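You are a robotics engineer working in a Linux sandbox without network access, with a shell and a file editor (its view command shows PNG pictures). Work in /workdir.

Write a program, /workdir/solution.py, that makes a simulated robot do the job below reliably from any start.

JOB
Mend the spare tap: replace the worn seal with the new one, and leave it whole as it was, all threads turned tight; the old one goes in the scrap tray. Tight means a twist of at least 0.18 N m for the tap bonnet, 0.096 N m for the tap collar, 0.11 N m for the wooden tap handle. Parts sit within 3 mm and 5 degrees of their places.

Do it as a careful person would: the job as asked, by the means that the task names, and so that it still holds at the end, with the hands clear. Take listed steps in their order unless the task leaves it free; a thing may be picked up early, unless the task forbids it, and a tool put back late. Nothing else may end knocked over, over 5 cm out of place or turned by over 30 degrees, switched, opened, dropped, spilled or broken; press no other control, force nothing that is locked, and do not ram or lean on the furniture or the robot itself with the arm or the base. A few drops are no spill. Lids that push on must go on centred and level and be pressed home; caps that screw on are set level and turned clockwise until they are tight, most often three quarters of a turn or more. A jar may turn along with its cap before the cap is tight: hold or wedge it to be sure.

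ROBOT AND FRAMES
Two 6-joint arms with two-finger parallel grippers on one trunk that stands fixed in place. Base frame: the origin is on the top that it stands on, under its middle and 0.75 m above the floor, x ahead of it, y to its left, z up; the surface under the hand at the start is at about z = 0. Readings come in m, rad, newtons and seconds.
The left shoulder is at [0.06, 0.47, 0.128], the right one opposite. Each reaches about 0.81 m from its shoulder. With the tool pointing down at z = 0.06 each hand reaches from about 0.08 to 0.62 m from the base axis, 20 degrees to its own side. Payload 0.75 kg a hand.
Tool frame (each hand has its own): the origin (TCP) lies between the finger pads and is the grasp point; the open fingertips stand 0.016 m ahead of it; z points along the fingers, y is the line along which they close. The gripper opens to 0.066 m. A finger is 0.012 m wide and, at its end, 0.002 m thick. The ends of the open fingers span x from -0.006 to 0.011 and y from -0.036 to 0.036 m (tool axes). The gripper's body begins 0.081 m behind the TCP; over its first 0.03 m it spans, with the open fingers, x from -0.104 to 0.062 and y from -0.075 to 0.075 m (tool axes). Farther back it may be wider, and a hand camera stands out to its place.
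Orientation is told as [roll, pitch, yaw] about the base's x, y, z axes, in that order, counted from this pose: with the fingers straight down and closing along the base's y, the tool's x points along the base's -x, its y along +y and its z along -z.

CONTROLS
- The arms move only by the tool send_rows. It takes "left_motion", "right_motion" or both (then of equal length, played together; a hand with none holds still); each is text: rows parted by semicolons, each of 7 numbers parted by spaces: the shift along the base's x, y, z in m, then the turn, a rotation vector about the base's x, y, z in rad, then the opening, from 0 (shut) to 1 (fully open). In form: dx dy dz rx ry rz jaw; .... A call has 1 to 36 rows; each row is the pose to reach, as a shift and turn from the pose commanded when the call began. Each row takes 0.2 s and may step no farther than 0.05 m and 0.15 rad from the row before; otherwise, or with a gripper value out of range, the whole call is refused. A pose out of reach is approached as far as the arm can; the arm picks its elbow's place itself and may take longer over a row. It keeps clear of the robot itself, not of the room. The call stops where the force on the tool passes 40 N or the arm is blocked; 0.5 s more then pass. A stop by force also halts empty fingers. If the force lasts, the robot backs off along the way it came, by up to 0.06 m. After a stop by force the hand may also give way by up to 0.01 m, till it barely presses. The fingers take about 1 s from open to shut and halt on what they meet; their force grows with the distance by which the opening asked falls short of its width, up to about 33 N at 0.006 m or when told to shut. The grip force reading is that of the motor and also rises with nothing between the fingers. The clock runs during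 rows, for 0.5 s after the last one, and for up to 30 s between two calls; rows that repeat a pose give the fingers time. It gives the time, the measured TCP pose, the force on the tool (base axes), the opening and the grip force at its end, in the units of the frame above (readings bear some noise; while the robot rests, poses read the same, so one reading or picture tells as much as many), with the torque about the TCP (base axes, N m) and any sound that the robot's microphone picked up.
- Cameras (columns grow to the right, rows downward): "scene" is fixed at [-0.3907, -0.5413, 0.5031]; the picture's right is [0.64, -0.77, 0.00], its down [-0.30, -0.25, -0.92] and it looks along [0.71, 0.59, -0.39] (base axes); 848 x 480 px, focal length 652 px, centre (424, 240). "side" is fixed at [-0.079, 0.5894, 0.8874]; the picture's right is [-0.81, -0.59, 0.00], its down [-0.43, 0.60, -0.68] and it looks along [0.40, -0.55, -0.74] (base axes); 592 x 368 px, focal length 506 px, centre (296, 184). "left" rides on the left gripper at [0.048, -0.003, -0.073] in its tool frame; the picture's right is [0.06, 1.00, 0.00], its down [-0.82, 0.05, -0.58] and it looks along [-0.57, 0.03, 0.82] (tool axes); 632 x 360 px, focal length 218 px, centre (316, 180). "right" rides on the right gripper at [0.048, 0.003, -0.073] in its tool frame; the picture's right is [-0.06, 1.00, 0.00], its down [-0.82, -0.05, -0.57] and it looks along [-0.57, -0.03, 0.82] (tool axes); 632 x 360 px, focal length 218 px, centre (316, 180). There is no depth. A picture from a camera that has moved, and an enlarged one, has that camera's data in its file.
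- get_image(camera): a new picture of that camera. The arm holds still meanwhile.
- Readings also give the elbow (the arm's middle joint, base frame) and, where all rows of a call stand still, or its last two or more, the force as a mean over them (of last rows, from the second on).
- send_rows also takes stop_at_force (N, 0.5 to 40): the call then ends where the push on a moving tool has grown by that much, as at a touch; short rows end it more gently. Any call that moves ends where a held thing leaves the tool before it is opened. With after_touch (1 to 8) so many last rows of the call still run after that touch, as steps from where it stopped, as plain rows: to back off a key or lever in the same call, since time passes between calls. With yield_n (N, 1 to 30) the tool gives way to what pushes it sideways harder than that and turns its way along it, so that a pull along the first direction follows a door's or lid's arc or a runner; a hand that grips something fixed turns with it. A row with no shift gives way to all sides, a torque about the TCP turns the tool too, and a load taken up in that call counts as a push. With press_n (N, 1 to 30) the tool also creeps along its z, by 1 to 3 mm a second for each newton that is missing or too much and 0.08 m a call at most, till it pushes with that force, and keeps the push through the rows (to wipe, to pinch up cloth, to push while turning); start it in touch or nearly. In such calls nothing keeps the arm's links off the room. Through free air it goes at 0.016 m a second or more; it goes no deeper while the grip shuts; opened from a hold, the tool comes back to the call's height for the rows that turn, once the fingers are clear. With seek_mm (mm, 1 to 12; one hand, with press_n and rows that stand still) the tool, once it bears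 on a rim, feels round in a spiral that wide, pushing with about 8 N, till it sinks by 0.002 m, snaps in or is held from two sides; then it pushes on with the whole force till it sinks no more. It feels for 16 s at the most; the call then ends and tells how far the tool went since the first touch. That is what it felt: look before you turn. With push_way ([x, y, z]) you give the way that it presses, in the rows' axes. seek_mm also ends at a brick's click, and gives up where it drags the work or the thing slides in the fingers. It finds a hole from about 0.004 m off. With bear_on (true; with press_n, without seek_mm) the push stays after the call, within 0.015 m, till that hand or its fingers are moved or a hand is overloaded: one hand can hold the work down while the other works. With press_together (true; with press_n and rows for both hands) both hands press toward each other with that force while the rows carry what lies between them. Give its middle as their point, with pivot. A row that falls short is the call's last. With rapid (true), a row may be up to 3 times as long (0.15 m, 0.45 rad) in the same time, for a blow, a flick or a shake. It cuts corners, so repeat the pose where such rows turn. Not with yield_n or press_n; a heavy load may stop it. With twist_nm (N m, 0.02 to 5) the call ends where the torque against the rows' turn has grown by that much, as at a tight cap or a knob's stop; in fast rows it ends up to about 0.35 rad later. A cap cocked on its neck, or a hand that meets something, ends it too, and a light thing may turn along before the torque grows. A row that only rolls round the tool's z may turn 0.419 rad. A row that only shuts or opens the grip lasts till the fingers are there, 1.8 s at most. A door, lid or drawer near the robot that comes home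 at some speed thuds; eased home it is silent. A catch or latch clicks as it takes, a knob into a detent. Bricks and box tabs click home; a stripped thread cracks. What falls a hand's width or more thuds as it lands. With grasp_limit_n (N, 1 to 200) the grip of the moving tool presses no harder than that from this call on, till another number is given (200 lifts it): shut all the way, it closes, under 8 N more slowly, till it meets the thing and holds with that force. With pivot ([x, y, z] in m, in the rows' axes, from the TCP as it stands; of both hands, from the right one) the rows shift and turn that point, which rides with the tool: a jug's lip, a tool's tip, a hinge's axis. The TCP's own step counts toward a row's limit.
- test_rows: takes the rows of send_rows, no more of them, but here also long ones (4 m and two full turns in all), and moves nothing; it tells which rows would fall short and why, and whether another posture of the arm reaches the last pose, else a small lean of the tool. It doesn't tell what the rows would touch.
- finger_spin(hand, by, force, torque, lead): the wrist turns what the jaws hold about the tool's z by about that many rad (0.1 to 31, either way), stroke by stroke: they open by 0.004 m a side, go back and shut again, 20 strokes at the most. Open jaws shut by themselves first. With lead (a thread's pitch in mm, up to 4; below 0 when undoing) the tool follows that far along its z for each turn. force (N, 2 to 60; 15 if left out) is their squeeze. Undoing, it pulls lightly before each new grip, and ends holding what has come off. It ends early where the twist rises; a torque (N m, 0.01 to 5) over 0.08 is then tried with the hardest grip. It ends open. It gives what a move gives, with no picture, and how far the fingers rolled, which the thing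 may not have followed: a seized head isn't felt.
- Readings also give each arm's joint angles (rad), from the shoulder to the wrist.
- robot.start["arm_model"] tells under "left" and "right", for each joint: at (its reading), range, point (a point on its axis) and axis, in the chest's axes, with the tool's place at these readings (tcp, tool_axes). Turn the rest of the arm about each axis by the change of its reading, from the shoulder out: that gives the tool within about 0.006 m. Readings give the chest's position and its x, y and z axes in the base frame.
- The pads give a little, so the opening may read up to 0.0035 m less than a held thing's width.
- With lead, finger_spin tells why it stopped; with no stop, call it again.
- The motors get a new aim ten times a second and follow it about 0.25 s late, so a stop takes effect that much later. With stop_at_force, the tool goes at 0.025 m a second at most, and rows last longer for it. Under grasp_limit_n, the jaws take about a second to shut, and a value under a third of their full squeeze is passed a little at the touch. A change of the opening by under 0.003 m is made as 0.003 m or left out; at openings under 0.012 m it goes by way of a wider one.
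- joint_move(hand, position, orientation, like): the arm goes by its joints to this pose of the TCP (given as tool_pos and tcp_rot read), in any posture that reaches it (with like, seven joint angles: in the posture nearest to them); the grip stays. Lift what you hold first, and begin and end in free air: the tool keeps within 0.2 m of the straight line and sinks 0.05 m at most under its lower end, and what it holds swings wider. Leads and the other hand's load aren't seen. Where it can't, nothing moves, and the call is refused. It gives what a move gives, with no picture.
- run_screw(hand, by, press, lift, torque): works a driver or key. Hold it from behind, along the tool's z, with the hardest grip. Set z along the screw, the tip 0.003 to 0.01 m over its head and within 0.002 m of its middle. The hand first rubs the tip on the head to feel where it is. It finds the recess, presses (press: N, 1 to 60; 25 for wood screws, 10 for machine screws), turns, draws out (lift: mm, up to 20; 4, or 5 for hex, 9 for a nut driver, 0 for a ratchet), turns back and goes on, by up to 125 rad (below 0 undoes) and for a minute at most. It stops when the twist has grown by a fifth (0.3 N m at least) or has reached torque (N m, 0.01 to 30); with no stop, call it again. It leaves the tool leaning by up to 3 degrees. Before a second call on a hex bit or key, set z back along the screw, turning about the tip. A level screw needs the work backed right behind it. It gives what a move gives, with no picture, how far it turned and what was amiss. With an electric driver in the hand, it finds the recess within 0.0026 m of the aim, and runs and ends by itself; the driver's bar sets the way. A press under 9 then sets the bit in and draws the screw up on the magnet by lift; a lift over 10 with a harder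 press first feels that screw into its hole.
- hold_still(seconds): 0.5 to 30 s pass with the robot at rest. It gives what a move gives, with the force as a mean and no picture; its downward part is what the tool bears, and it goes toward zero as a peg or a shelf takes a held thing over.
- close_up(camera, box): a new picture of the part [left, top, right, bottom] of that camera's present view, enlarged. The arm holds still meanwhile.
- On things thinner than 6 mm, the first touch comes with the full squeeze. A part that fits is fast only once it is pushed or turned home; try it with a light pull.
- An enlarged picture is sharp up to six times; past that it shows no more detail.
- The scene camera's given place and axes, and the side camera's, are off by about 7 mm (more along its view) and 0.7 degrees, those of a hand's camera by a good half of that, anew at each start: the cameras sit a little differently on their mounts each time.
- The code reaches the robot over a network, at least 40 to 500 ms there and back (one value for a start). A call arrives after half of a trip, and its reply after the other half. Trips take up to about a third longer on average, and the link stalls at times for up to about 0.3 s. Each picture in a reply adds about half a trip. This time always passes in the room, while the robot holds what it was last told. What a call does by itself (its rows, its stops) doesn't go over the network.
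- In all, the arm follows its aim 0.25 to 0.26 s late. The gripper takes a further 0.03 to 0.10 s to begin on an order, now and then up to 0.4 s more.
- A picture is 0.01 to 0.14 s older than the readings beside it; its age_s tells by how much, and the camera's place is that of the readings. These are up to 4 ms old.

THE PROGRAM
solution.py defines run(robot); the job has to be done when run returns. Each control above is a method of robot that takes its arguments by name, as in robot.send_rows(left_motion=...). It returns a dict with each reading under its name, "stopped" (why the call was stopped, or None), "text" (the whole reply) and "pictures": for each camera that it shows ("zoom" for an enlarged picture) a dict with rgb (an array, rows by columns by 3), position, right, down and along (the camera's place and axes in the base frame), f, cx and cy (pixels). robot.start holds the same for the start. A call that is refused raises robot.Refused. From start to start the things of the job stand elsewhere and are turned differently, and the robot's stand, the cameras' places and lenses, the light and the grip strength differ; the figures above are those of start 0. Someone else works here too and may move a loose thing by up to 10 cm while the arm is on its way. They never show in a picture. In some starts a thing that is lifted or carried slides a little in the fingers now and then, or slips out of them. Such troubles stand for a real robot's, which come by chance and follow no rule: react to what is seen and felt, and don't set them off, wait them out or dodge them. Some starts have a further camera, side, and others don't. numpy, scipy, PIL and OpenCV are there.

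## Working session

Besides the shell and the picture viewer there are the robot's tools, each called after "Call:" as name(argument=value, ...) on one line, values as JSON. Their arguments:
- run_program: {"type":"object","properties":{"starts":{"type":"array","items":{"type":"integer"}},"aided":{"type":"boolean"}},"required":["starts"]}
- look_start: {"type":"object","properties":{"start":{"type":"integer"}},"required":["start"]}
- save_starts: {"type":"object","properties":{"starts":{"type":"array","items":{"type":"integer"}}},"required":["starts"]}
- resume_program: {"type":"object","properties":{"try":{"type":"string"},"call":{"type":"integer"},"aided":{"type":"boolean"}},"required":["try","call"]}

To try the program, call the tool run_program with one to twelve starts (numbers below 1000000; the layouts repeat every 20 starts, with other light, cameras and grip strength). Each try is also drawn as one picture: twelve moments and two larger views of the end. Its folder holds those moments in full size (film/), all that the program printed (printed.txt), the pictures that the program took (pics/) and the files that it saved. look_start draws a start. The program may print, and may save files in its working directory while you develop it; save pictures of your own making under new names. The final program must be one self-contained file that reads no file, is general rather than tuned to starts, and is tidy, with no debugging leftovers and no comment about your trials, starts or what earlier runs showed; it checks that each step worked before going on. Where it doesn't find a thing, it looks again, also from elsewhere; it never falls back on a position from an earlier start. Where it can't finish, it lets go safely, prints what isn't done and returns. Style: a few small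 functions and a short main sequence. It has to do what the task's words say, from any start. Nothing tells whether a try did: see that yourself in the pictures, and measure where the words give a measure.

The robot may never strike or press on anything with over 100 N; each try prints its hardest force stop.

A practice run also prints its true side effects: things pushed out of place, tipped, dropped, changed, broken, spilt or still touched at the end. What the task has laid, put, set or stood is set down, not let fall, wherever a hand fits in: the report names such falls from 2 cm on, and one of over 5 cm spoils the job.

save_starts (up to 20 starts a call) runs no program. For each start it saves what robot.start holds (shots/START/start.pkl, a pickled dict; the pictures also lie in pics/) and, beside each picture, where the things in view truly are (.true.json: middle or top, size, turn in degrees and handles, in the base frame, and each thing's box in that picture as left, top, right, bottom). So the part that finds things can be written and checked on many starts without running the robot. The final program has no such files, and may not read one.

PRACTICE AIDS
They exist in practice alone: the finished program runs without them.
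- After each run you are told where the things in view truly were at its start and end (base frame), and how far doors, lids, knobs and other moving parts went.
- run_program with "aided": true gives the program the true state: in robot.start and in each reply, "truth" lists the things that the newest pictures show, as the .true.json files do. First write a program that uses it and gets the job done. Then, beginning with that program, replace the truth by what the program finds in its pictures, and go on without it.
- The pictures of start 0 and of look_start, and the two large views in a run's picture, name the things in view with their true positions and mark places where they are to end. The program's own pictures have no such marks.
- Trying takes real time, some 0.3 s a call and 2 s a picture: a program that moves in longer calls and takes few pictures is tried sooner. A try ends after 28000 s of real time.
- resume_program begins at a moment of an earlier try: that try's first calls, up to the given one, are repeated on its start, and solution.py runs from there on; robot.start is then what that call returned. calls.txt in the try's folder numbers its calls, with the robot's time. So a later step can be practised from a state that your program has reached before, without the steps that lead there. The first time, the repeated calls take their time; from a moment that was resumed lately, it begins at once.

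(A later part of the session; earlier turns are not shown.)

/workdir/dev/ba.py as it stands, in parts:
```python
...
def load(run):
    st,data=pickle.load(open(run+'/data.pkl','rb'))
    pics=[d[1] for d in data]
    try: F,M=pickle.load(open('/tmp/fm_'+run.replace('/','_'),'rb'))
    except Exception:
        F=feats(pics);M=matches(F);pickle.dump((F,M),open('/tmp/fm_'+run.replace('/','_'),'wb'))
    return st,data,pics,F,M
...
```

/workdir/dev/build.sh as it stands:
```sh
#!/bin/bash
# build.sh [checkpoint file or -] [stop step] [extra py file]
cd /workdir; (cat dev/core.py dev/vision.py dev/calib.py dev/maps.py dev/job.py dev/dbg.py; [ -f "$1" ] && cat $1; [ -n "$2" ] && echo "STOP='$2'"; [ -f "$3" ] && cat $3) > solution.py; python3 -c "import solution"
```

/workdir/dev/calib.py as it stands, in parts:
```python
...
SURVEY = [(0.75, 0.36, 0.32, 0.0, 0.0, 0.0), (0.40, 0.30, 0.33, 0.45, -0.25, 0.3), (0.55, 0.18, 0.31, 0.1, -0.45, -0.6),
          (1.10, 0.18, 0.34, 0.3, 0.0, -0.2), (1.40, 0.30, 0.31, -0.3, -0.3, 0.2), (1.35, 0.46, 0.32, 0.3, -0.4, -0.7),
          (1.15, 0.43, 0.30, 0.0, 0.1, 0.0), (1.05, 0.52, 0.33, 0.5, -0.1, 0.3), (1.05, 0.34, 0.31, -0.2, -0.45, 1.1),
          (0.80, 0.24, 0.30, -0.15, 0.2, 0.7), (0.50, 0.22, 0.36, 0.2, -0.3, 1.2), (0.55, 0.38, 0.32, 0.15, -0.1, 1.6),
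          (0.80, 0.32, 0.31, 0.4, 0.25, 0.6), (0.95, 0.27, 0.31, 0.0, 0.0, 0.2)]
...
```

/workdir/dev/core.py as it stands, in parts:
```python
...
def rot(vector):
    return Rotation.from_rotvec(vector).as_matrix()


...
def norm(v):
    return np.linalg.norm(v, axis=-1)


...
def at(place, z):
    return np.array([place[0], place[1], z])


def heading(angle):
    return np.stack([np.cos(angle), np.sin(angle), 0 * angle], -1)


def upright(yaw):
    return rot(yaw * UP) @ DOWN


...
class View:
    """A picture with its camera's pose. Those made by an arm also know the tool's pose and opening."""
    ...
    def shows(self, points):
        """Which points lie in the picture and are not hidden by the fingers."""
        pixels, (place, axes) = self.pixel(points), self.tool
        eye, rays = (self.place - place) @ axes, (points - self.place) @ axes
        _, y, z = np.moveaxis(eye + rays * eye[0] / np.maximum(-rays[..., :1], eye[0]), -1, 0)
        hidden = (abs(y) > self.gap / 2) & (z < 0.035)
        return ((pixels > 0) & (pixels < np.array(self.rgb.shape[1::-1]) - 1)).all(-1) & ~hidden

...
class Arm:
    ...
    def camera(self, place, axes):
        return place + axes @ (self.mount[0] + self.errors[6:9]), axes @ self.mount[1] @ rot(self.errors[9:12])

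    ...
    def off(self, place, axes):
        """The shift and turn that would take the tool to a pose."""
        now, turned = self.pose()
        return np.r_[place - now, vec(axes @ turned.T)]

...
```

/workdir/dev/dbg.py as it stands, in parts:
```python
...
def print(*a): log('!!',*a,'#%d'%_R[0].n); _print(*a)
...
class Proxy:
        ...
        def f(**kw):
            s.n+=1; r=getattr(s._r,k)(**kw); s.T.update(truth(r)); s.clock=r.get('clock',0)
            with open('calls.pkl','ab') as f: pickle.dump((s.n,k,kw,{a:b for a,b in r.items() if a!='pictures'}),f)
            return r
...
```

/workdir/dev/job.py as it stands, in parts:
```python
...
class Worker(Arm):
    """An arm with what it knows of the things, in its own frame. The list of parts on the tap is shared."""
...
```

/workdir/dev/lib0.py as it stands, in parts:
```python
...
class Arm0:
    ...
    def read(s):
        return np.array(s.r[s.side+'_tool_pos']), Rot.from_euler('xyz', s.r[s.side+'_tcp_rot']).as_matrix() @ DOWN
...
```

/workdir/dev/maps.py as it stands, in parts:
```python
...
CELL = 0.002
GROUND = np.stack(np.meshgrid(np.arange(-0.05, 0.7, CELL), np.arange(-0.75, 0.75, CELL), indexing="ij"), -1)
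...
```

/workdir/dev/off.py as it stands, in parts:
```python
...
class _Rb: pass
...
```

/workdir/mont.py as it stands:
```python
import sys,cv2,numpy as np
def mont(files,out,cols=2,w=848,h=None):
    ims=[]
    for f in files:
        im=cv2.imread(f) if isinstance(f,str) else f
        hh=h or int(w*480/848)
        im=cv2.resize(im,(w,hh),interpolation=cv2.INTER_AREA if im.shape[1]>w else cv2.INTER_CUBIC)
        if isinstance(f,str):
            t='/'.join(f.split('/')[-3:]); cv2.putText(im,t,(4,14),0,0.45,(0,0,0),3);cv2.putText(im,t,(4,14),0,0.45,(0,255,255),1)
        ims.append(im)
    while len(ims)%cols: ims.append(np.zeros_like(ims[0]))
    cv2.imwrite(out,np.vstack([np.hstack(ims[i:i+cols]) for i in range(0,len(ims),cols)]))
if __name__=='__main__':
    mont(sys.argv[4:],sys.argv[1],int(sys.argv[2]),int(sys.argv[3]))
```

View /tmp/m.jpg

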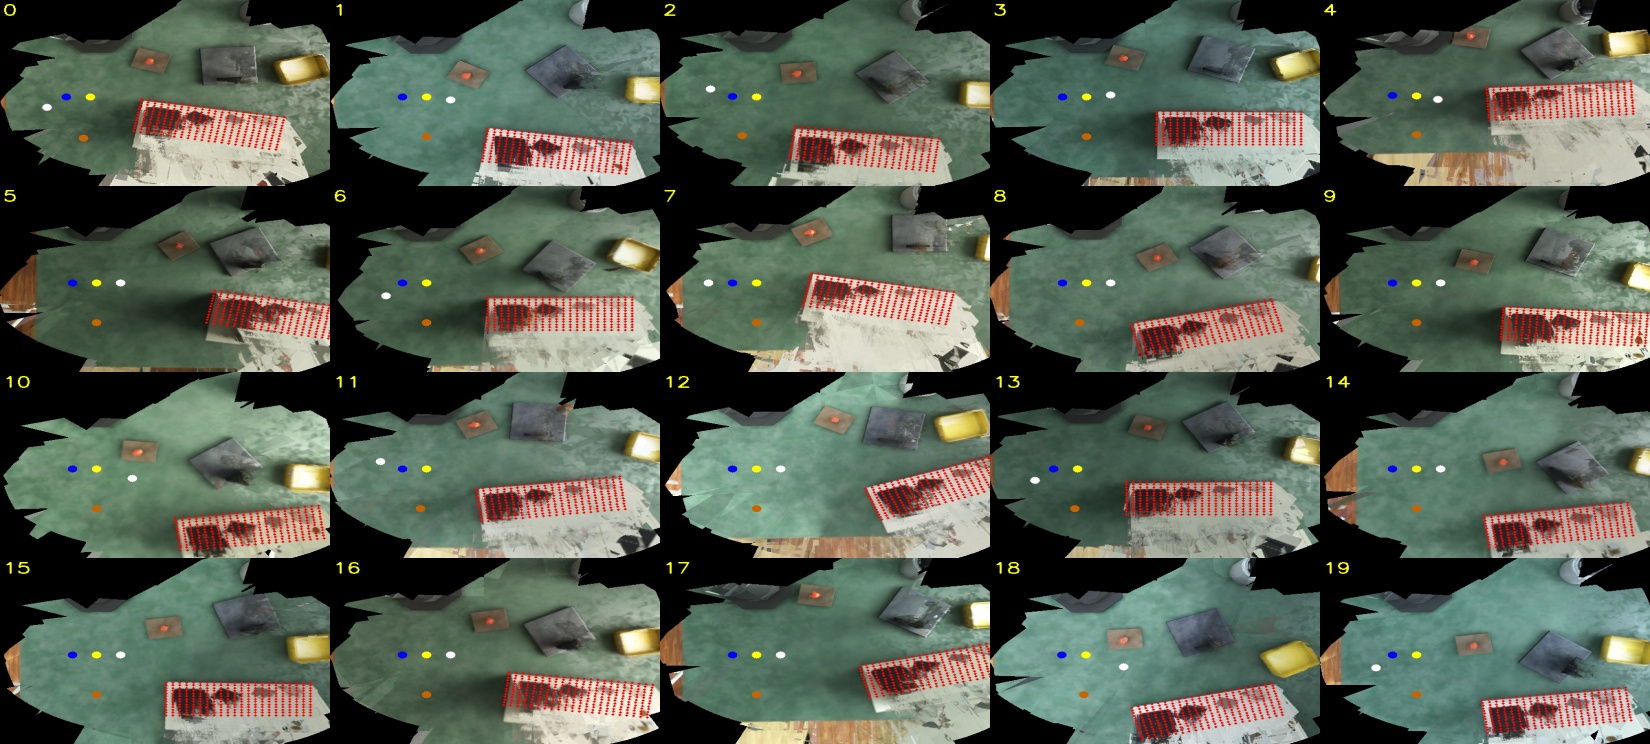

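```bash
cd /workdir; cat dev/calib.py; python3 - <<'EOF'
import pickle,json
s=pickle.load(open('/workdir/shots/0/start.pkl','rb')); print(s['arm_model']['right']['range'])
EOF
```

```text
# Correcting an arm's readings

# Poses to look round from: bearing and distance from the shoulder, height, roll, pitch and yaw.
SURVEY = [(0.75, 0.36, 0.32, 0.0, 0.0, 0.0), (0.40, 0.30, 0.33, 0.45, -0.25, 0.3), (0.55, 0.18, 0.31, 0.1, -0.45, -0.6),
          (1.10, 0.18, 0.34, 0.3, 0.0, -0.2), (1.40, 0.30, 0.31, -0.3, -0.3, 0.2), (1.35, 0.46, 0.32, 0.3, -0.4, -0.7),
          (1.15, 0.43, 0.30, 0.0, 0.1, 0.0), (1.05, 0.52, 0.33, 0.5, -0.1, 0.3), (1.05, 0.34, 0.31, -0.2, -0.45, 1.1),
          (0.80, 0.24, 0.30, -0.15, 0.2, 0.7), (0.50, 0.22, 0.36, 0.2, -0.3, 1.2), (0.55, 0.38, 0.32, 0.15, -0.1, 1.6),
          (0.80, 0.32, 0.31, 0.4, 0.25, 0.6), (0.95, 0.27, 0.31, 0.0, 0.0, 0.2)]
# Edges of a finger's inner face (x and z in the tool's frame), the fingers in a picture, and likely sizes of the errors.
FINGER_EDGES = np.array([[[18.1, -24], [12.1, 0]], [[8.1, 16], [-1.3, 16]], [[-1.3, 16], [-5.8, -9]]]) / 1000
FINGER_PIXELS = np.array([[[0, 165], [275, 110], [200, 360], [0, 360]], [[632, 155], [365, 108], [440, 360], [632, 360]]])
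SPREAD = np.array([1e-4, .02, .02, .03, .03, .05, .005, .005, .005, .005, .005, .005, .005])


def features(view):
    """Rays to the corners and specks in a view, and marks to know them by."""
    mask = cv2.fillPoly(np.full(view.rgb.shape[:2], 255, np.uint8), FINGER_PIXELS, 0)
    sift = cv2.SIFT_create(1200, contrastThreshold=0.01, enable_precise_upscale=True)
    points, marks = sift.detectAndCompute(cv2.cvtColor(view.rgb, cv2.COLOR_RGB2GRAY), mask)
    if len(points) < 2:
        raise Trouble("the camera shows nothing")
    flat = (np.array([p.pt for p in points]) - view.centre) / view.f
    return np.c_[flat, np.ones(len(flat))], np.sqrt(marks / marks.sum(1, keepdims=True))


def pair_up(views):
    """For pairs of views, the rays that lead to the same points."""
    found, pairs = [features(view) for view in views], []
    for i, j in itertools.combinations(range(len(views)), 2):
        near = cv2.BFMatcher().knnMatch(found[i][1], found[j][1], k=2)
        good = np.array([(a.queryIdx, a.trainIdx) for a, b in near if a.distance < 0.7 * b.distance])
        if len(good) >= 20:
            a, b = found[i][0][good[:, 0]], found[j][0][good[:, 1]]
            _, kept = cv2.findEssentialMat(a[:, :2], b[:, :2], np.eye(3), cv2.USAC_MAGSAC, 0.999, 1 / views[i].f)
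            if kept is not None and kept.sum() >= 15:
                pairs.append((i, j, a[kept.ravel() > 0], b[kept.ravel() > 0]))
    if len(pairs) < 5:
        raise Trouble("the pictures have too little in common")
    return pairs


def ray_gaps(first, second, a, b):
    """By how many pixels paired rays from two views miss each other."""
    a, b, base = a @ first.axes.T, b @ second.axes.T, second.place - first.place
    slopes = np.c_[(np.cross(b, base) @ first.axes)[:, :2], (np.cross(base, a) @ second.axes)[:, :2]]
    return first.f * (np.cross(a, b) @ base) / norm(slopes)


def sweep(arm):
    """Pictures of the arm's half of the table from many sides, each with the arm's Jacobian."""
    shots = []
    arm.grip(SPAN)
    for bearing, reach, z, roll, pitch, yaw in SURVEY:
        arm.go(at(arm.shoulder + reach * heading(arm.sign * bearing), z),
               rot([arm.sign * roll, pitch, 0]) @ upright(arm.sign * yaw))
        arm.look()
        shots.append((arm.picture, arm.jacobian()))
    return shots


def fingertips_seen(view, field):
    """The middles of the open fingers' ends in the tool's frame, and the pixels where a map of edges shows them."""
    shifts = np.stack(np.meshgrid(*[np.arange(-12, 12, 0.2)] * 2), -1).reshape(-1, 1, 2)
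    tips, pixels = FINGERTIPS + [[0, -SPAN / 2, 0], [0, SPAN / 2, 0]], []
    for tip in tips:
        score = 0
        for first, last in view.pixel(np.insert(FINGER_EDGES, 1, tip[1], axis=2)):
            u, v = unit(last - first)
            score = score + sample(field, np.linspace(first, last, 14)[1:-1] + shifts).sum(1) @ [v * v - u * u, -2 * u * v]
        pixels.append(view.pixel(tip) + shifts[score.argmax(), 0])
    return tips, np.array(pixels)


def calibrate(arm, shots):
    """Find the errors of the joints and of the camera's mount that make the pictures agree with each other and with the fingers."""
    pairs = pair_up([arm.view(*shot) for shot in shots])
    field = np.mean([edge_field(View(picture), 1.1) for picture, _ in shots], 0)

    def own_view():
        return View(shots[0][0], *arm.camera(np.zeros(3), np.eye(3)))

    def misfit(scaled, weight):
        arm.errors = scaled * SPREAD
        views = [arm.view(*shot) for shot in shots]
        gaps = np.concatenate([ray_gaps(views[i], views[j], a, b) for i, j, a, b in pairs]) / 0.4
        return np.r_[np.sign(gaps) * np.sqrt(np.log1p(gaps ** 2)), scaled, weight * (own_view().pixel(tips) - pixels).ravel()]

    for weight in (0, 30, 30, 30):
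        tips, pixels = fingertips_seen(own_view(), field)
        arm.errors = least_squares(misfit, arm.errors / SPREAD, args=[weight]).x * SPREAD
[[-3.05433, 3.05433], [-1.81514, 1.22173], [0.0, 0.0], [0.03491, 3.10669], [-3.05433, 3.05433], [-1.8326, 2.19911], [-3.05433, 3.05433]]
```

```bash
cd /workdir; cat > /tmp/t7.py <<'EOF'
exec(open('/workdir/dev/off.py').read())
rb=_Rb(); rb.start=pickle.load(open('/workdir/shots/0/start.pkl','rb')); arm=Worker(rb,'right',[])
def cover(S):
    c=0; pts=np.dstack([GROUND,np.zeros(GROUND.shape[:2])])
    for b,r,z,ro,pi,ya in S:
        tool=at(arm.shoulder+r*heading(b),z),rot([ro,pi,0])@upright(ya)
        v=View(arm.picture,*arm.camera(*tool),tool); rays=pts-v.place
        c=c+(v.shows(pts)&(norm(rays[...,:2])<-1.4*rays[...,2]))
    im=cv2.applyColorMap(np.clip(c*50,0,255).astype(np.uint8),cv2.COLORMAP_VIRIDIS); px=lambda p:tuple(int(v) for v in (p[1::-1]-GROUND[0,0,::-1])/CELL)
    cv2.circle(im,px(arm.shoulder),int(.13/CELL),(0,0,255),2); cv2.circle(im,px(arm.shoulder),int(.62/CELL),(0,0,255),1); return im
mont([cover(SURVEY),cover([(0.15,0.24,0.35,0,0,-1.1),(0.45,0.30,0.35,-0.1,0.1,-1.5)]+SURVEY),
cover([(0.0,0.22,0.36,0.1,0,-1.0),(0.3,0.22,0.36,0,0.2,-1.7),(0.3,0.32,0.36,0,0,-1.3)]+SURVEY),
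cover([(0.1,0.22,0.38,0.1,0,-1.3),(0.35,0.3,0.38,0.1,0.1,-1.5)]+SURVEY)],'/tmp/m.jpg',2,700)
EOF
python3 /tmp/t7.py
```

```text
(no output)
```

View /tmp/m.jpg

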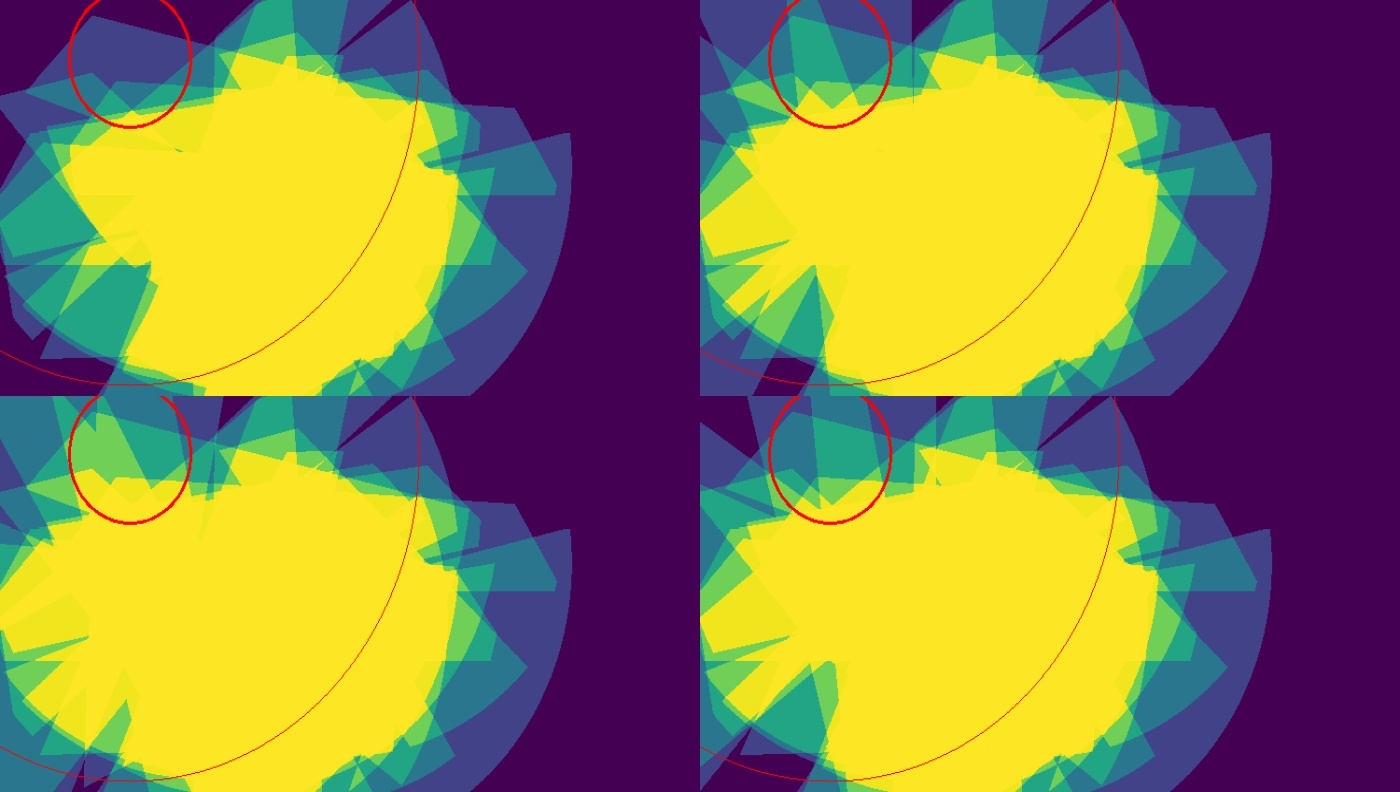

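```bash
cd /workdir; python3 - <<'EOF'
p='/workdir/dev/calib.py'; s=open(p).read()
a='SURVEY = [(0.75, 0.36'
assert s.count(a)==1
s=s.replace(a,'SURVEY = [(0.00, 0.22, 0.36, 0.1, 0.0, -1.0), (0.30, 0.22, 0.36, 0.0, 0.2, -1.7), (0.30, 0.32, 0.36, 0.0, 0.0, -1.3),\n          (0.75, 0.36')
open(p,'w').write(s)
EOF
dev/build.sh - "" dev/fault.py
```

```text
(no output)
```

Call:
run_program(starts=[260,262,263,264,266,267,268,271,273,276,278,287], aided=true)

```text
start 260: the program ran to its end; ended at 1589 s after 1337 calls; force stops 0; side effects: none; picture: runs/040_start260/film.png
truly, at the start (base frame, m): spare tap stand middle [0.217, -0.089, 0.076], turned -87.0 degrees; new seal middle [0.195, -0.315, 0.027], turned -108.0 degrees; tap bonnet middle [0.217, -0.089, 0.117], turned -87.0 degrees; tap collar middle [0.217, -0.089, 0.14], turned -87.0 degrees; wooden tap handle middle [0.217, -0.089, 0.193], turned -87.0 degrees; tap scrap top [0.232, 0.118, 0.004], turned -73.0 degrees; spare tap leaflet middle [0.49, -0.146, 0.133], turned -100.0 degrees; scrap tray middle [0.232, 0.118, 0.013], turned -73.0 degrees; seal board middle [0.195, -0.315, 0.017], turned -108.0 degrees
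truly, at the end (base frame, m): spare tap stand middle [0.217, -0.088, 0.076], turned -87.0 degrees; new seal middle [0.217, -0.089, 0.115], turned 53.0 degrees; friction washer middle [0.216, -0.089, 0.121], turned 69.0 degrees; tap bonnet middle [0.217, -0.088, 0.117], turned -77.0 degrees; tap collar middle [0.217, -0.088, 0.14], turned -3.0 degrees; wooden tap handle middle [0.217, -0.088, 0.193], turned 69.0 degrees; worn seal middle [0.229, 0.12, 0.007], turned -75.0 degrees; tap scrap top [0.232, 0.118, 0.004], turned -73.0 degrees; seal board middle [0.195, -0.315, 0.017], turned -108.0 degrees
collar: the fingers are empty
washer: the held thing left the tool
bonnet: not seen where it should be
collar: the fingers are empty
collar: something is in the way

start 262: the program ran to its end; ended at 1146 s after 1008 calls; force stops 0; side effects: tap worn on the floor; tap worn was dropped, not set down; picture: runs/040_start262/film.png
truly, at the start (base frame, m): spare tap stand middle [0.267, -0.079, 0.076], turned -142.0 degrees; new seal middle [0.248, -0.35, 0.027], turned -85.0 degrees; tap bonnet middle [0.267, -0.079, 0.117], turned -142.0 degrees; tap collar middle [0.267, -0.079, 0.14], turned -142.0 degrees; wooden tap handle middle [0.267, -0.079, 0.193], turned -142.0 degrees; tap scrap top [0.336, 0.186, 0.004], turned -94.0 degrees; scrap tray middle [0.336, 0.186, 0.013], turned -94.0 degrees; spare tap leaflet middle [0.595, -0.159, 0.133], turned -96.0 degrees; seal board middle [0.248, -0.35, 0.017], turned -85.0 degrees
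truly, at the end (base frame, m): spare tap stand middle [0.267, -0.079, 0.076], turned -142.0 degrees; new seal middle [0.248, -0.35, 0.027], turned -85.0 degrees; friction washer middle [0.313, -0.605, 0.003], turned 126.0 degrees; tap bonnet middle [0.345, -0.543, 0.011], turned 56.0 degrees; tap collar middle [0.344, -0.472, 0.006], turned 31.0 degrees; wooden tap handle middle [0.506, -0.515, 0.047], turned -84.0 degrees; tap scrap top [0.336, 0.186, 0.004], turned -94.0 degrees; seal board middle [0.248, -0.35, 0.017], turned -85.0 degrees; scrap tray middle [0.336, 0.186, 0.013], turned -94.0 degrees
collar: the fingers are empty
worn seal: the fingers are empty
worn seal: the hand cannot get there
worn seal: the tray is not to be seen
worn seal: the tap is not to be seen
worn seal: the tray is not to be seen
worn seal: the tray is not to be seen
worn seal: the tray is not to be seen
worn seal: the tray is not to be seen
worn seal: the tray is not to be seen
worn seal: the tray is not to be seen
Not done: scrap the worn seal; mount the new seal; mount the washer; mount the bonnet; mount the collar; mount the handle

start 263: the program ran to its end; ended at 1679 s after 1299 calls; force stops 0; side effects: none; picture: runs/040_start263/film.png
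truly, at the start (base frame, m): spare tap stand middle [0.187, -0.081, 0.076], turned -109.0 degrees; new seal middle [0.182, -0.358, 0.027], turned -108.0 degrees; tap bonnet middle [0.187, -0.081, 0.117], turned -109.0 degrees; tap collar middle [0.187, -0.081, 0.14], turned -109.0 degrees; wooden tap handle middle [0.187, -0.081, 0.193], turned -109.0 degrees; tap scrap top [0.211, 0.135, 0.004], turned -69.0 degrees; scrap tray middle [0.211, 0.135, 0.013], turned -69.0 degrees; spare tap leaflet middle [0.497, -0.053, 0.133], turned -91.0 degrees; seal board middle [0.182, -0.358, 0.017], turned -108.0 degrees
truly, at the end (base frame, m): spare tap stand middle [0.185, -0.082, 0.076], turned -108.0 degrees; new seal middle [0.185, -0.082, 0.115], turned 70.0 degrees; friction washer middle [0.186, -0.081, 0.121], turned 33.0 degrees; tap bonnet middle [0.185, -0.082, 0.117], turned -40.0 degrees; tap collar middle [0.185, -0.082, 0.14], turned -38.0 degrees; wooden tap handle middle [0.185, -0.082, 0.193], turned 26.0 degrees; worn seal middle [0.21, 0.133, 0.007], turned 99.0 degrees; tap scrap top [0.211, 0.135, 0.004], turned -69.0 degrees; seal board middle [0.182, -0.358, 0.017], turned -108.0 degrees
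bonnet: the fingers are empty
worn seal: the fingers are empty
worn seal: something is in the way
bonnet: the fingers are empty

start 264: the program ran to its end; ended at 1550 s after 1019 calls; force stops 0; side effects: tap worn was dropped, not set down; picture: runs/040_start264/film.png
truly, at the start (base frame, m): spare tap stand middle [0.166, -0.066, 0.076], turned -55.0 degrees; new seal middle [0.095, -0.314, 0.027], turned -102.0 degrees; tap bonnet middle [0.166, -0.066, 0.117], turned -55.0 degrees; tap collar middle [0.166, -0.066, 0.14], turned -55.0 degrees; wooden tap handle middle [0.166, -0.066, 0.193], turned -55.0 degrees; tap scrap top [0.131, 0.139, 0.004], turned -86.0 degrees; spare tap leaflet middle [0.393, -0.054, 0.133], turned -88.0 degrees; scrap tray middle [0.131, 0.139, 0.013], turned -86.0 degrees; seal board middle [0.095, -0.314, 0.017], turned -102.0 degrees
truly, at the end (base frame, m): 
collar: the fingers are empty
worn seal: the fingers are empty
worn seal: the hand cannot get there
worn seal: the hand cannot get there
worn seal: the hand cannot get there
worn seal: the hand cannot get there
worn seal: the hand cannot get there
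worn seal: the hand cannot get there
worn seal: the hand cannot get there
worn seal: the hand cannot get there
worn seal: the hand cannot get there
Not done: scrap the worn seal; mount the new seal; mount the washer; mount the bonnet; mount the collar; mount the handle

start 266: the program ran to its end; ended at 1996 s after 1426 calls; force stops 0; side effects: none; picture: runs/040_start266/film.png
truly, at the start (base frame, m): spare tap stand middle [0.268, -0.088, 0.076], turned -127.0 degrees; new seal middle [0.2, -0.313, 0.027], turned -58.0 degrees; tap bonnet middle [0.268, -0.088, 0.117], turned -127.0 degrees; tap collar middle [0.268, -0.088, 0.14], turned -127.0 degrees; wooden tap handle middle [0.268, -0.088, 0.193], turned -127.0 degrees; tap scrap top [0.226, 0.129, 0.004], turned -117.0 degrees; scrap tray middle [0.226, 0.129, 0.013], turned -117.0 degrees; spare tap leaflet middle [0.495, -0.084, 0.133], turned -91.0 degrees; seal board middle [0.2, -0.313, 0.017], turned -58.0 degrees
truly, at the end (base frame, m): spare tap stand middle [0.268, -0.088, 0.076], turned -127.0 degrees; new seal middle [0.268, -0.089, 0.115], turned 101.0 degrees; tap bonnet middle [0.268, -0.088, 0.117], turned -74.0 degrees; tap collar middle [0.268, -0.088, 0.14], turned -78.0 degrees; wooden tap handle middle [0.268, -0.088, 0.193], turned -154.0 degrees; worn seal middle [0.226, 0.132, 0.007], turned -120.0 degrees; tap scrap top [0.226, 0.129, 0.004], turned -117.0 degrees; seal board middle [0.2, -0.313, 0.017], turned -58.0 degrees
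handle: the fingers are empty
collar: the fingers are empty
washer: the fingers are empty
washer: the fingers are empty
handle: the fingers are empty

start 267: the program ran to its end; ended at 2172 s after 1614 calls; force stops 0; side effects: tap bonnet was dropped, not set down; tap handle was dropped, not set down; picture: runs/040_start267/film.png
truly, at the start (base frame, m): spare tap stand middle [0.142, -0.001, 0.076], turned -90.0 degrees; new seal middle [0.134, -0.312, 0.027], turned -64.0 degrees; tap bonnet middle [0.142, -0.001, 0.117], turned -90.0 degrees; tap collar middle [0.142, -0.001, 0.14], turned -90.0 degrees; wooden tap handle middle [0.142, -0.001, 0.193], turned -90.0 degrees; tap scrap top [0.209, 0.236, 0.004], turned -99.0 degrees; scrap tray middle [0.209, 0.236, 0.013], turned -99.0 degrees; seal board middle [0.134, -0.312, 0.017], turned -64.0 degrees; spare tap leaflet middle [0.439, -0.124, 0.133], turned -101.0 degrees
truly, at the end (base frame, m): spare tap stand middle [0.138, 0.0, 0.076], turned -91.0 degrees; new seal middle [0.138, -0.001, 0.115], turned 95.0 degrees; tap bonnet middle [0.138, 0.0, 0.117], turned -83.0 degrees; tap collar middle [0.138, 0.0, 0.14], turned 7.0 degrees; wooden tap handle middle [0.138, 0.0, 0.193], turned 179.0 degrees; worn seal middle [0.212, 0.239, 0.007], turned -102.0 degrees; tap scrap top [0.209, 0.236, 0.004], turned -99.0 degrees; seal board middle [0.134, -0.311, 0.017], turned -64.0 degrees; scrap tray middle [0.209, 0.236, 0.013], turned -99.0 degrees
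handle: the fingers are empty
collar: the fingers are empty
bonnet: the fingers are empty
washer: the fingers are empty
worn seal: something is in the way
worn seal: the fingers are empty
bonnet: the fingers are empty
collar: not seen where it should be
collar: the held thing left the tool

start 268: the program ran to its end; ended at 2248 s after 1344 calls; force stops 0; side effects: none; picture: runs/040_start268/film.png
truly, at the start (base frame, m): spare tap stand middle [0.213, -0.068, 0.076], turned -142.0 degrees; new seal middle [0.234, -0.266, 0.027], turned -61.0 degrees; tap bonnet middle [0.213, -0.068, 0.117], turned -142.0 degrees; tap collar middle [0.213, -0.068, 0.14], turned -142.0 degrees; wooden tap handle middle [0.213, -0.068, 0.193], turned -142.0 degrees; tap scrap top [0.29, 0.241, 0.004], turned -103.0 degrees; spare tap leaflet middle [0.545, -0.105, 0.133], turned -78.0 degrees; scrap tray middle [0.29, 0.241, 0.013], turned -103.0 degrees; seal board middle [0.234, -0.266, 0.017], turned -61.0 degrees
truly, at the end (base frame, m): spare tap stand middle [0.213, -0.068, 0.076], turned -142.0 degrees; new seal middle [0.213, -0.069, 0.115], turned 36.0 degrees; tap bonnet middle [0.213, -0.068, 0.117], turned -64.0 degrees; tap collar middle [0.213, -0.068, 0.14], turned -86.0 degrees; wooden tap handle middle [0.213, -0.068, 0.193], turned 77.0 degrees; worn seal middle [0.288, 0.244, 0.007], turned -118.0 degrees; tap scrap top [0.29, 0.241, 0.004], turned -103.0 degrees; seal board middle [0.234, -0.266, 0.017], turned -61.0 degrees; scrap tray middle [0.29, 0.241, 0.013], turned -103.0 degrees
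collar: the fingers are empty
worn seal: the fingers are empty
new seal: the fingers are empty
collar: the fingers are empty

start 271: the program ran to its end; ended at 2290 s after 1508 calls; force stops 1, the hardest at 48 N; side effects: tap handle is still touched; picture: runs/040_start271/film.png
truly, at the start (base frame, m): spare tap stand middle [0.149, -0.143, 0.076], turned -93.0 degrees; new seal middle [0.161, -0.322, 0.027], turned -63.0 degrees; tap bonnet middle [0.149, -0.143, 0.117], turned -93.0 degrees; tap collar middle [0.149, -0.143, 0.14], turned -93.0 degrees; wooden tap handle middle [0.149, -0.143, 0.193], turned -93.0 degrees; tap scrap top [0.248, 0.179, 0.004], turned -106.0 degrees; seal board middle [0.161, -0.322, 0.017], turned -63.0 degrees; spare tap leaflet middle [0.492, -0.091, 0.133], turned -83.0 degrees; scrap tray middle [0.248, 0.179, 0.013], turned -106.0 degrees
truly, at the end (base frame, m): spare tap stand middle [0.149, -0.143, 0.076], turned -93.0 degrees; new seal middle [0.15, -0.143, 0.115], turned -177.0 degrees; tap bonnet middle [0.149, -0.143, 0.117], turned -37.0 degrees; tap collar middle [0.149, -0.143, 0.14], turned -29.0 degrees; wooden tap handle middle [0.393, -0.476, 0.103], turned -9.0 degrees; worn seal middle [0.245, 0.181, 0.007], turned -62.0 degrees; tap scrap top [0.248, 0.179, 0.004], turned -106.0 degrees; seal board middle [0.161, -0.321, 0.017], turned -63.0 degrees; spare tap leaflet middle [0.492, -0.091, 0.133], turned -83.0 degrees; scrap tray middle [0.248, 0.179, 0.013], turned -106.0 degrees
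handle: the force on the tool passed its limit at 48 N (the readings are from after the stop)
worn seal: the fingers are empty
new seal: the fingers are empty
washer: the fingers are empty
collar: the fingers are empty
handle: the fingers are empty
handle: the arm was blocked (forearm on something outside)
handle: the arm was blocked (forearm on something outside)
handle: the arm was blocked
handle: the arm was blocked (forearm on something outside)
handle: the arm was blocked (forearm on something outside)
handle: the arm was blocked (hand on something outside)
handle: the arm was blocked (hand on something outside)
handle: the arm was blocked
handle: the arm was blocked (hand on something outside)
Not done: mount the handle
right arm: the arm was blocked (hand on something outside)
right arm: the arm was blocked (hand on something outside)
right arm: the arm was blocked (hand on something outside)

start 273: the program ran to its end; ended at 1915 s after 1442 calls; force stops 0; side effects: tap handle is still touched; picture: runs/040_start273/film.png
truly, at the start (base frame, m): spare tap stand middle [0.173, -0.086, 0.076], turned -58.0 degrees; new seal middle [0.177, -0.29, 0.027], turned -108.0 degrees; tap bonnet middle [0.173, -0.086, 0.117], turned -58.0 degrees; tap collar middle [0.173, -0.086, 0.14], turned -58.0 degrees; wooden tap handle middle [0.173, -0.086, 0.193], turned -58.0 degrees; tap scrap top [0.27, 0.178, 0.004], turned -103.0 degrees; spare tap leaflet middle [0.497, -0.128, 0.133], turned -89.0 degrees; scrap tray middle [0.27, 0.178, 0.013], turned -103.0 degrees; seal board middle [0.177, -0.29, 0.017], turned -108.0 degrees
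truly, at the end (base frame, m): spare tap stand middle [0.173, -0.086, 0.076], turned -58.0 degrees; new seal middle [0.173, -0.086, 0.115], turned 9.0 degrees; tap bonnet middle [0.173, -0.086, 0.117], turned -3.0 degrees; tap collar middle [0.173, -0.086, 0.14], turned -12.0 degrees; wooden tap handle middle [0.395, -0.492, 0.105], turned 50.0 degrees; worn seal middle [0.263, 0.181, 0.007], turned -56.0 degrees; tap scrap top [0.27, 0.178, 0.004], turned -103.0 degrees; seal board middle [0.177, -0.29, 0.017], turned -108.0 degrees; spare tap leaflet middle [0.497, -0.128, 0.133], turned -89.0 degrees; scrap tray middle [0.27, 0.178, 0.013], turned -103.0 degrees
worn seal: the fingers are empty
new seal: the fingers are empty
washer: the fingers are empty
collar: the fingers are empty
handle: the fingers are empty
handle: the arm was blocked (forearm on something outside)
handle: the arm was blocked (forearm on something outside)
handle: the arm was blocked (forearm on something outside)
handle: the arm was blocked (forearm on something outside)
handle: the arm was blocked (forearm on something outside)
handle: the arm was blocked (forearm on something outside)
handle: the arm was blocked (hand on something outside)
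handle: the arm was blocked
handle: the arm was blocked (hand on something outside)
Not done: mount the handle
right arm: the arm was blocked (hand on something outside)
right arm: the arm was blocked (hand on something outside)
right arm: the arm was blocked (hand on something outside)

start 276: the program ran to its end; ended at 1581 s after 1166 calls; force stops 0; side effects: none; picture: runs/040_start276/film.png
truly, at the start (base frame, m): spare tap stand middle [0.248, -0.088, 0.076], turned -63.0 degrees; new seal middle [0.203, -0.288, 0.027], turned -80.0 degrees; tap bonnet middle [0.248, -0.088, 0.117], turned -63.0 degrees; tap collar middle [0.248, -0.088, 0.14], turned -63.0 degrees; wooden tap handle middle [0.248, -0.088, 0.193], turned -63.0 degrees; tap scrap top [0.288, 0.144, 0.004], turned -79.0 degrees; scrap tray middle [0.288, 0.144, 0.013], turned -79.0 degrees; seal board middle [0.203, -0.288, 0.017], turned -80.0 degrees; spare tap leaflet middle [0.542, -0.028, 0.133], turned -97.0 degrees
truly, at the end (base frame, m): spare tap stand middle [0.248, -0.087, 0.076], turned -63.0 degrees; new seal middle [0.249, -0.087, 0.115], turned 66.0 degrees; tap bonnet middle [0.248, -0.087, 0.117], turned -26.0 degrees; tap collar middle [0.248, -0.087, 0.14], turned -7.0 degrees; wooden tap handle middle [0.248, -0.087, 0.193], turned -157.0 degrees; worn seal middle [0.286, 0.147, 0.007], turned -46.0 degrees; tap scrap top [0.289, 0.144, 0.004], turned -79.0 degrees; seal board middle [0.203, -0.288, 0.017], turned -80.0 degrees
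collar: the fingers are empty
washer: the fingers are empty
bonnet: the fingers are empty

start 278: the program ran to its end; ended at 1383 s after 931 calls; force stops 0; side effects: none; picture: runs/040_start278/film.png
truly, at the start (base frame, m): spare tap stand middle [0.243, -0.142, 0.076], turned -69.0 degrees; new seal middle [0.269, -0.361, 0.027], turned -86.0 degrees; tap bonnet middle [0.243, -0.142, 0.117], turned -69.0 degrees; tap collar middle [0.243, -0.142, 0.14], turned -69.0 degrees; wooden tap handle middle [0.243, -0.142, 0.193], turned -69.0 degrees; tap scrap top [0.347, 0.106, 0.004], turned -63.0 degrees; scrap tray middle [0.347, 0.106, 0.013], turned -63.0 degrees; seal board middle [0.269, -0.361, 0.017], turned -86.0 degrees; spare tap leaflet middle [0.591, -0.113, 0.133], turned -78.0 degrees
truly, at the end (base frame, m): spare tap stand middle [0.243, -0.142, 0.076], turned -69.0 degrees; new seal middle [0.269, -0.361, 0.027], turned -86.0 degrees; friction washer middle [0.382, -0.362, 0.003], turned -111.0 degrees; tap bonnet middle [0.334, -0.542, 0.011], turned 129.0 degrees; tap collar middle [0.331, -0.472, 0.006], turned 180.0 degrees; wooden tap handle middle [0.49, -0.479, 0.047], turned -7.0 degrees; worn seal middle [0.243, -0.143, 0.115], turned -69.0 degrees; tap scrap top [0.347, 0.106, 0.004], turned -63.0 degrees; seal board middle [0.269, -0.361, 0.017], turned -86.0 degrees
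handle: the fingers are empty
collar: the fingers are empty
worn seal: the tray is not to be seen
worn seal: the tray is not to be seen
worn seal: the tray is not to be seen
worn seal: the tray is not to be seen
worn seal: the tray is not to be seen
worn seal: the tray is not to be seen
worn seal: the tray is not to be seen
worn seal: the tray is not to be seen
worn seal: the tray is not to be seen
worn seal: the tray is not to be seen
Not done: scrap the worn seal; mount the new seal; mount the washer; mount the bonnet; mount the collar; mount the handle

start 287: the program ran to its end; ended at 1903 s after 1670 calls; force stops 0; side effects: none; picture: runs/040_start287/film.png
truly, at the start (base frame, m): spare tap stand middle [0.142, -0.001, 0.076], turned -90.0 degrees; new seal middle [0.134, -0.312, 0.027], turned -64.0 degrees; tap bonnet middle [0.142, -0.001, 0.117], turned -90.0 degrees; tap collar middle [0.142, -0.001, 0.14], turned -90.0 degrees; wooden tap handle middle [0.142, -0.001, 0.193], turned -90.0 degrees; tap scrap top [0.209, 0.236, 0.004], turned -99.0 degrees; spare tap leaflet middle [0.439, -0.124, 0.133], turned -101.0 degrees; scrap tray middle [0.209, 0.236, 0.013], turned -99.0 degrees; seal board middle [0.134, -0.312, 0.017], turned -64.0 degrees
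truly, at the end (base frame, m): spare tap stand middle [0.142, -0.001, 0.076], turned -90.0 degrees; new seal middle [0.142, -0.001, 0.115], turned 94.0 degrees; tap bonnet middle [0.142, -0.001, 0.117], turned -66.0 degrees; tap collar middle [0.142, -0.001, 0.14], turned -73.0 degrees; wooden tap handle middle [0.142, -0.001, 0.193], turned 58.0 degrees; worn seal middle [0.206, 0.241, 0.007], turned -54.0 degrees; tap scrap top [0.209, 0.236, 0.004], turned -99.0 degrees; seal board middle [0.135, -0.31, 0.017], turned -64.0 degrees; scrap tray middle [0.209, 0.236, 0.013], turned -99.0 degrees
handle: the held thing left the tool
collar: the held thing left the tool
collar: the held thing left the tool
bonnet: the fingers are empty
washer: the fingers are empty
worn seal: the fingers are empty
washer: the fingers are empty
bonnet: the fingers are empty
collar: the held thing left the tool
```

```bash
cd /workdir; python3 - <<'EOF'
exec(open('/workdir/dev/off.py').read())
ims=[]
for d,ks in (('040_start278',(0,1)),('037_start238',(0,)),('040_start262',(0,1,2,3)),('040_start264',(0,1))):
    fs=sorted(glob.glob('/workdir/runs/%s/map*_left.png'%d),key=lambda f:int(f.split('map')[-1].split('_')[0]))
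    for k in ks:
        im=cv2.imread(fs[k]); cv2.putText(im,fs[k][14:],(4,24),0,.8,(0,255,255),2); ims.append(im)
mont(ims,'/tmp/m.jpg',3,560)
EOF
```

```text
(no output)
```

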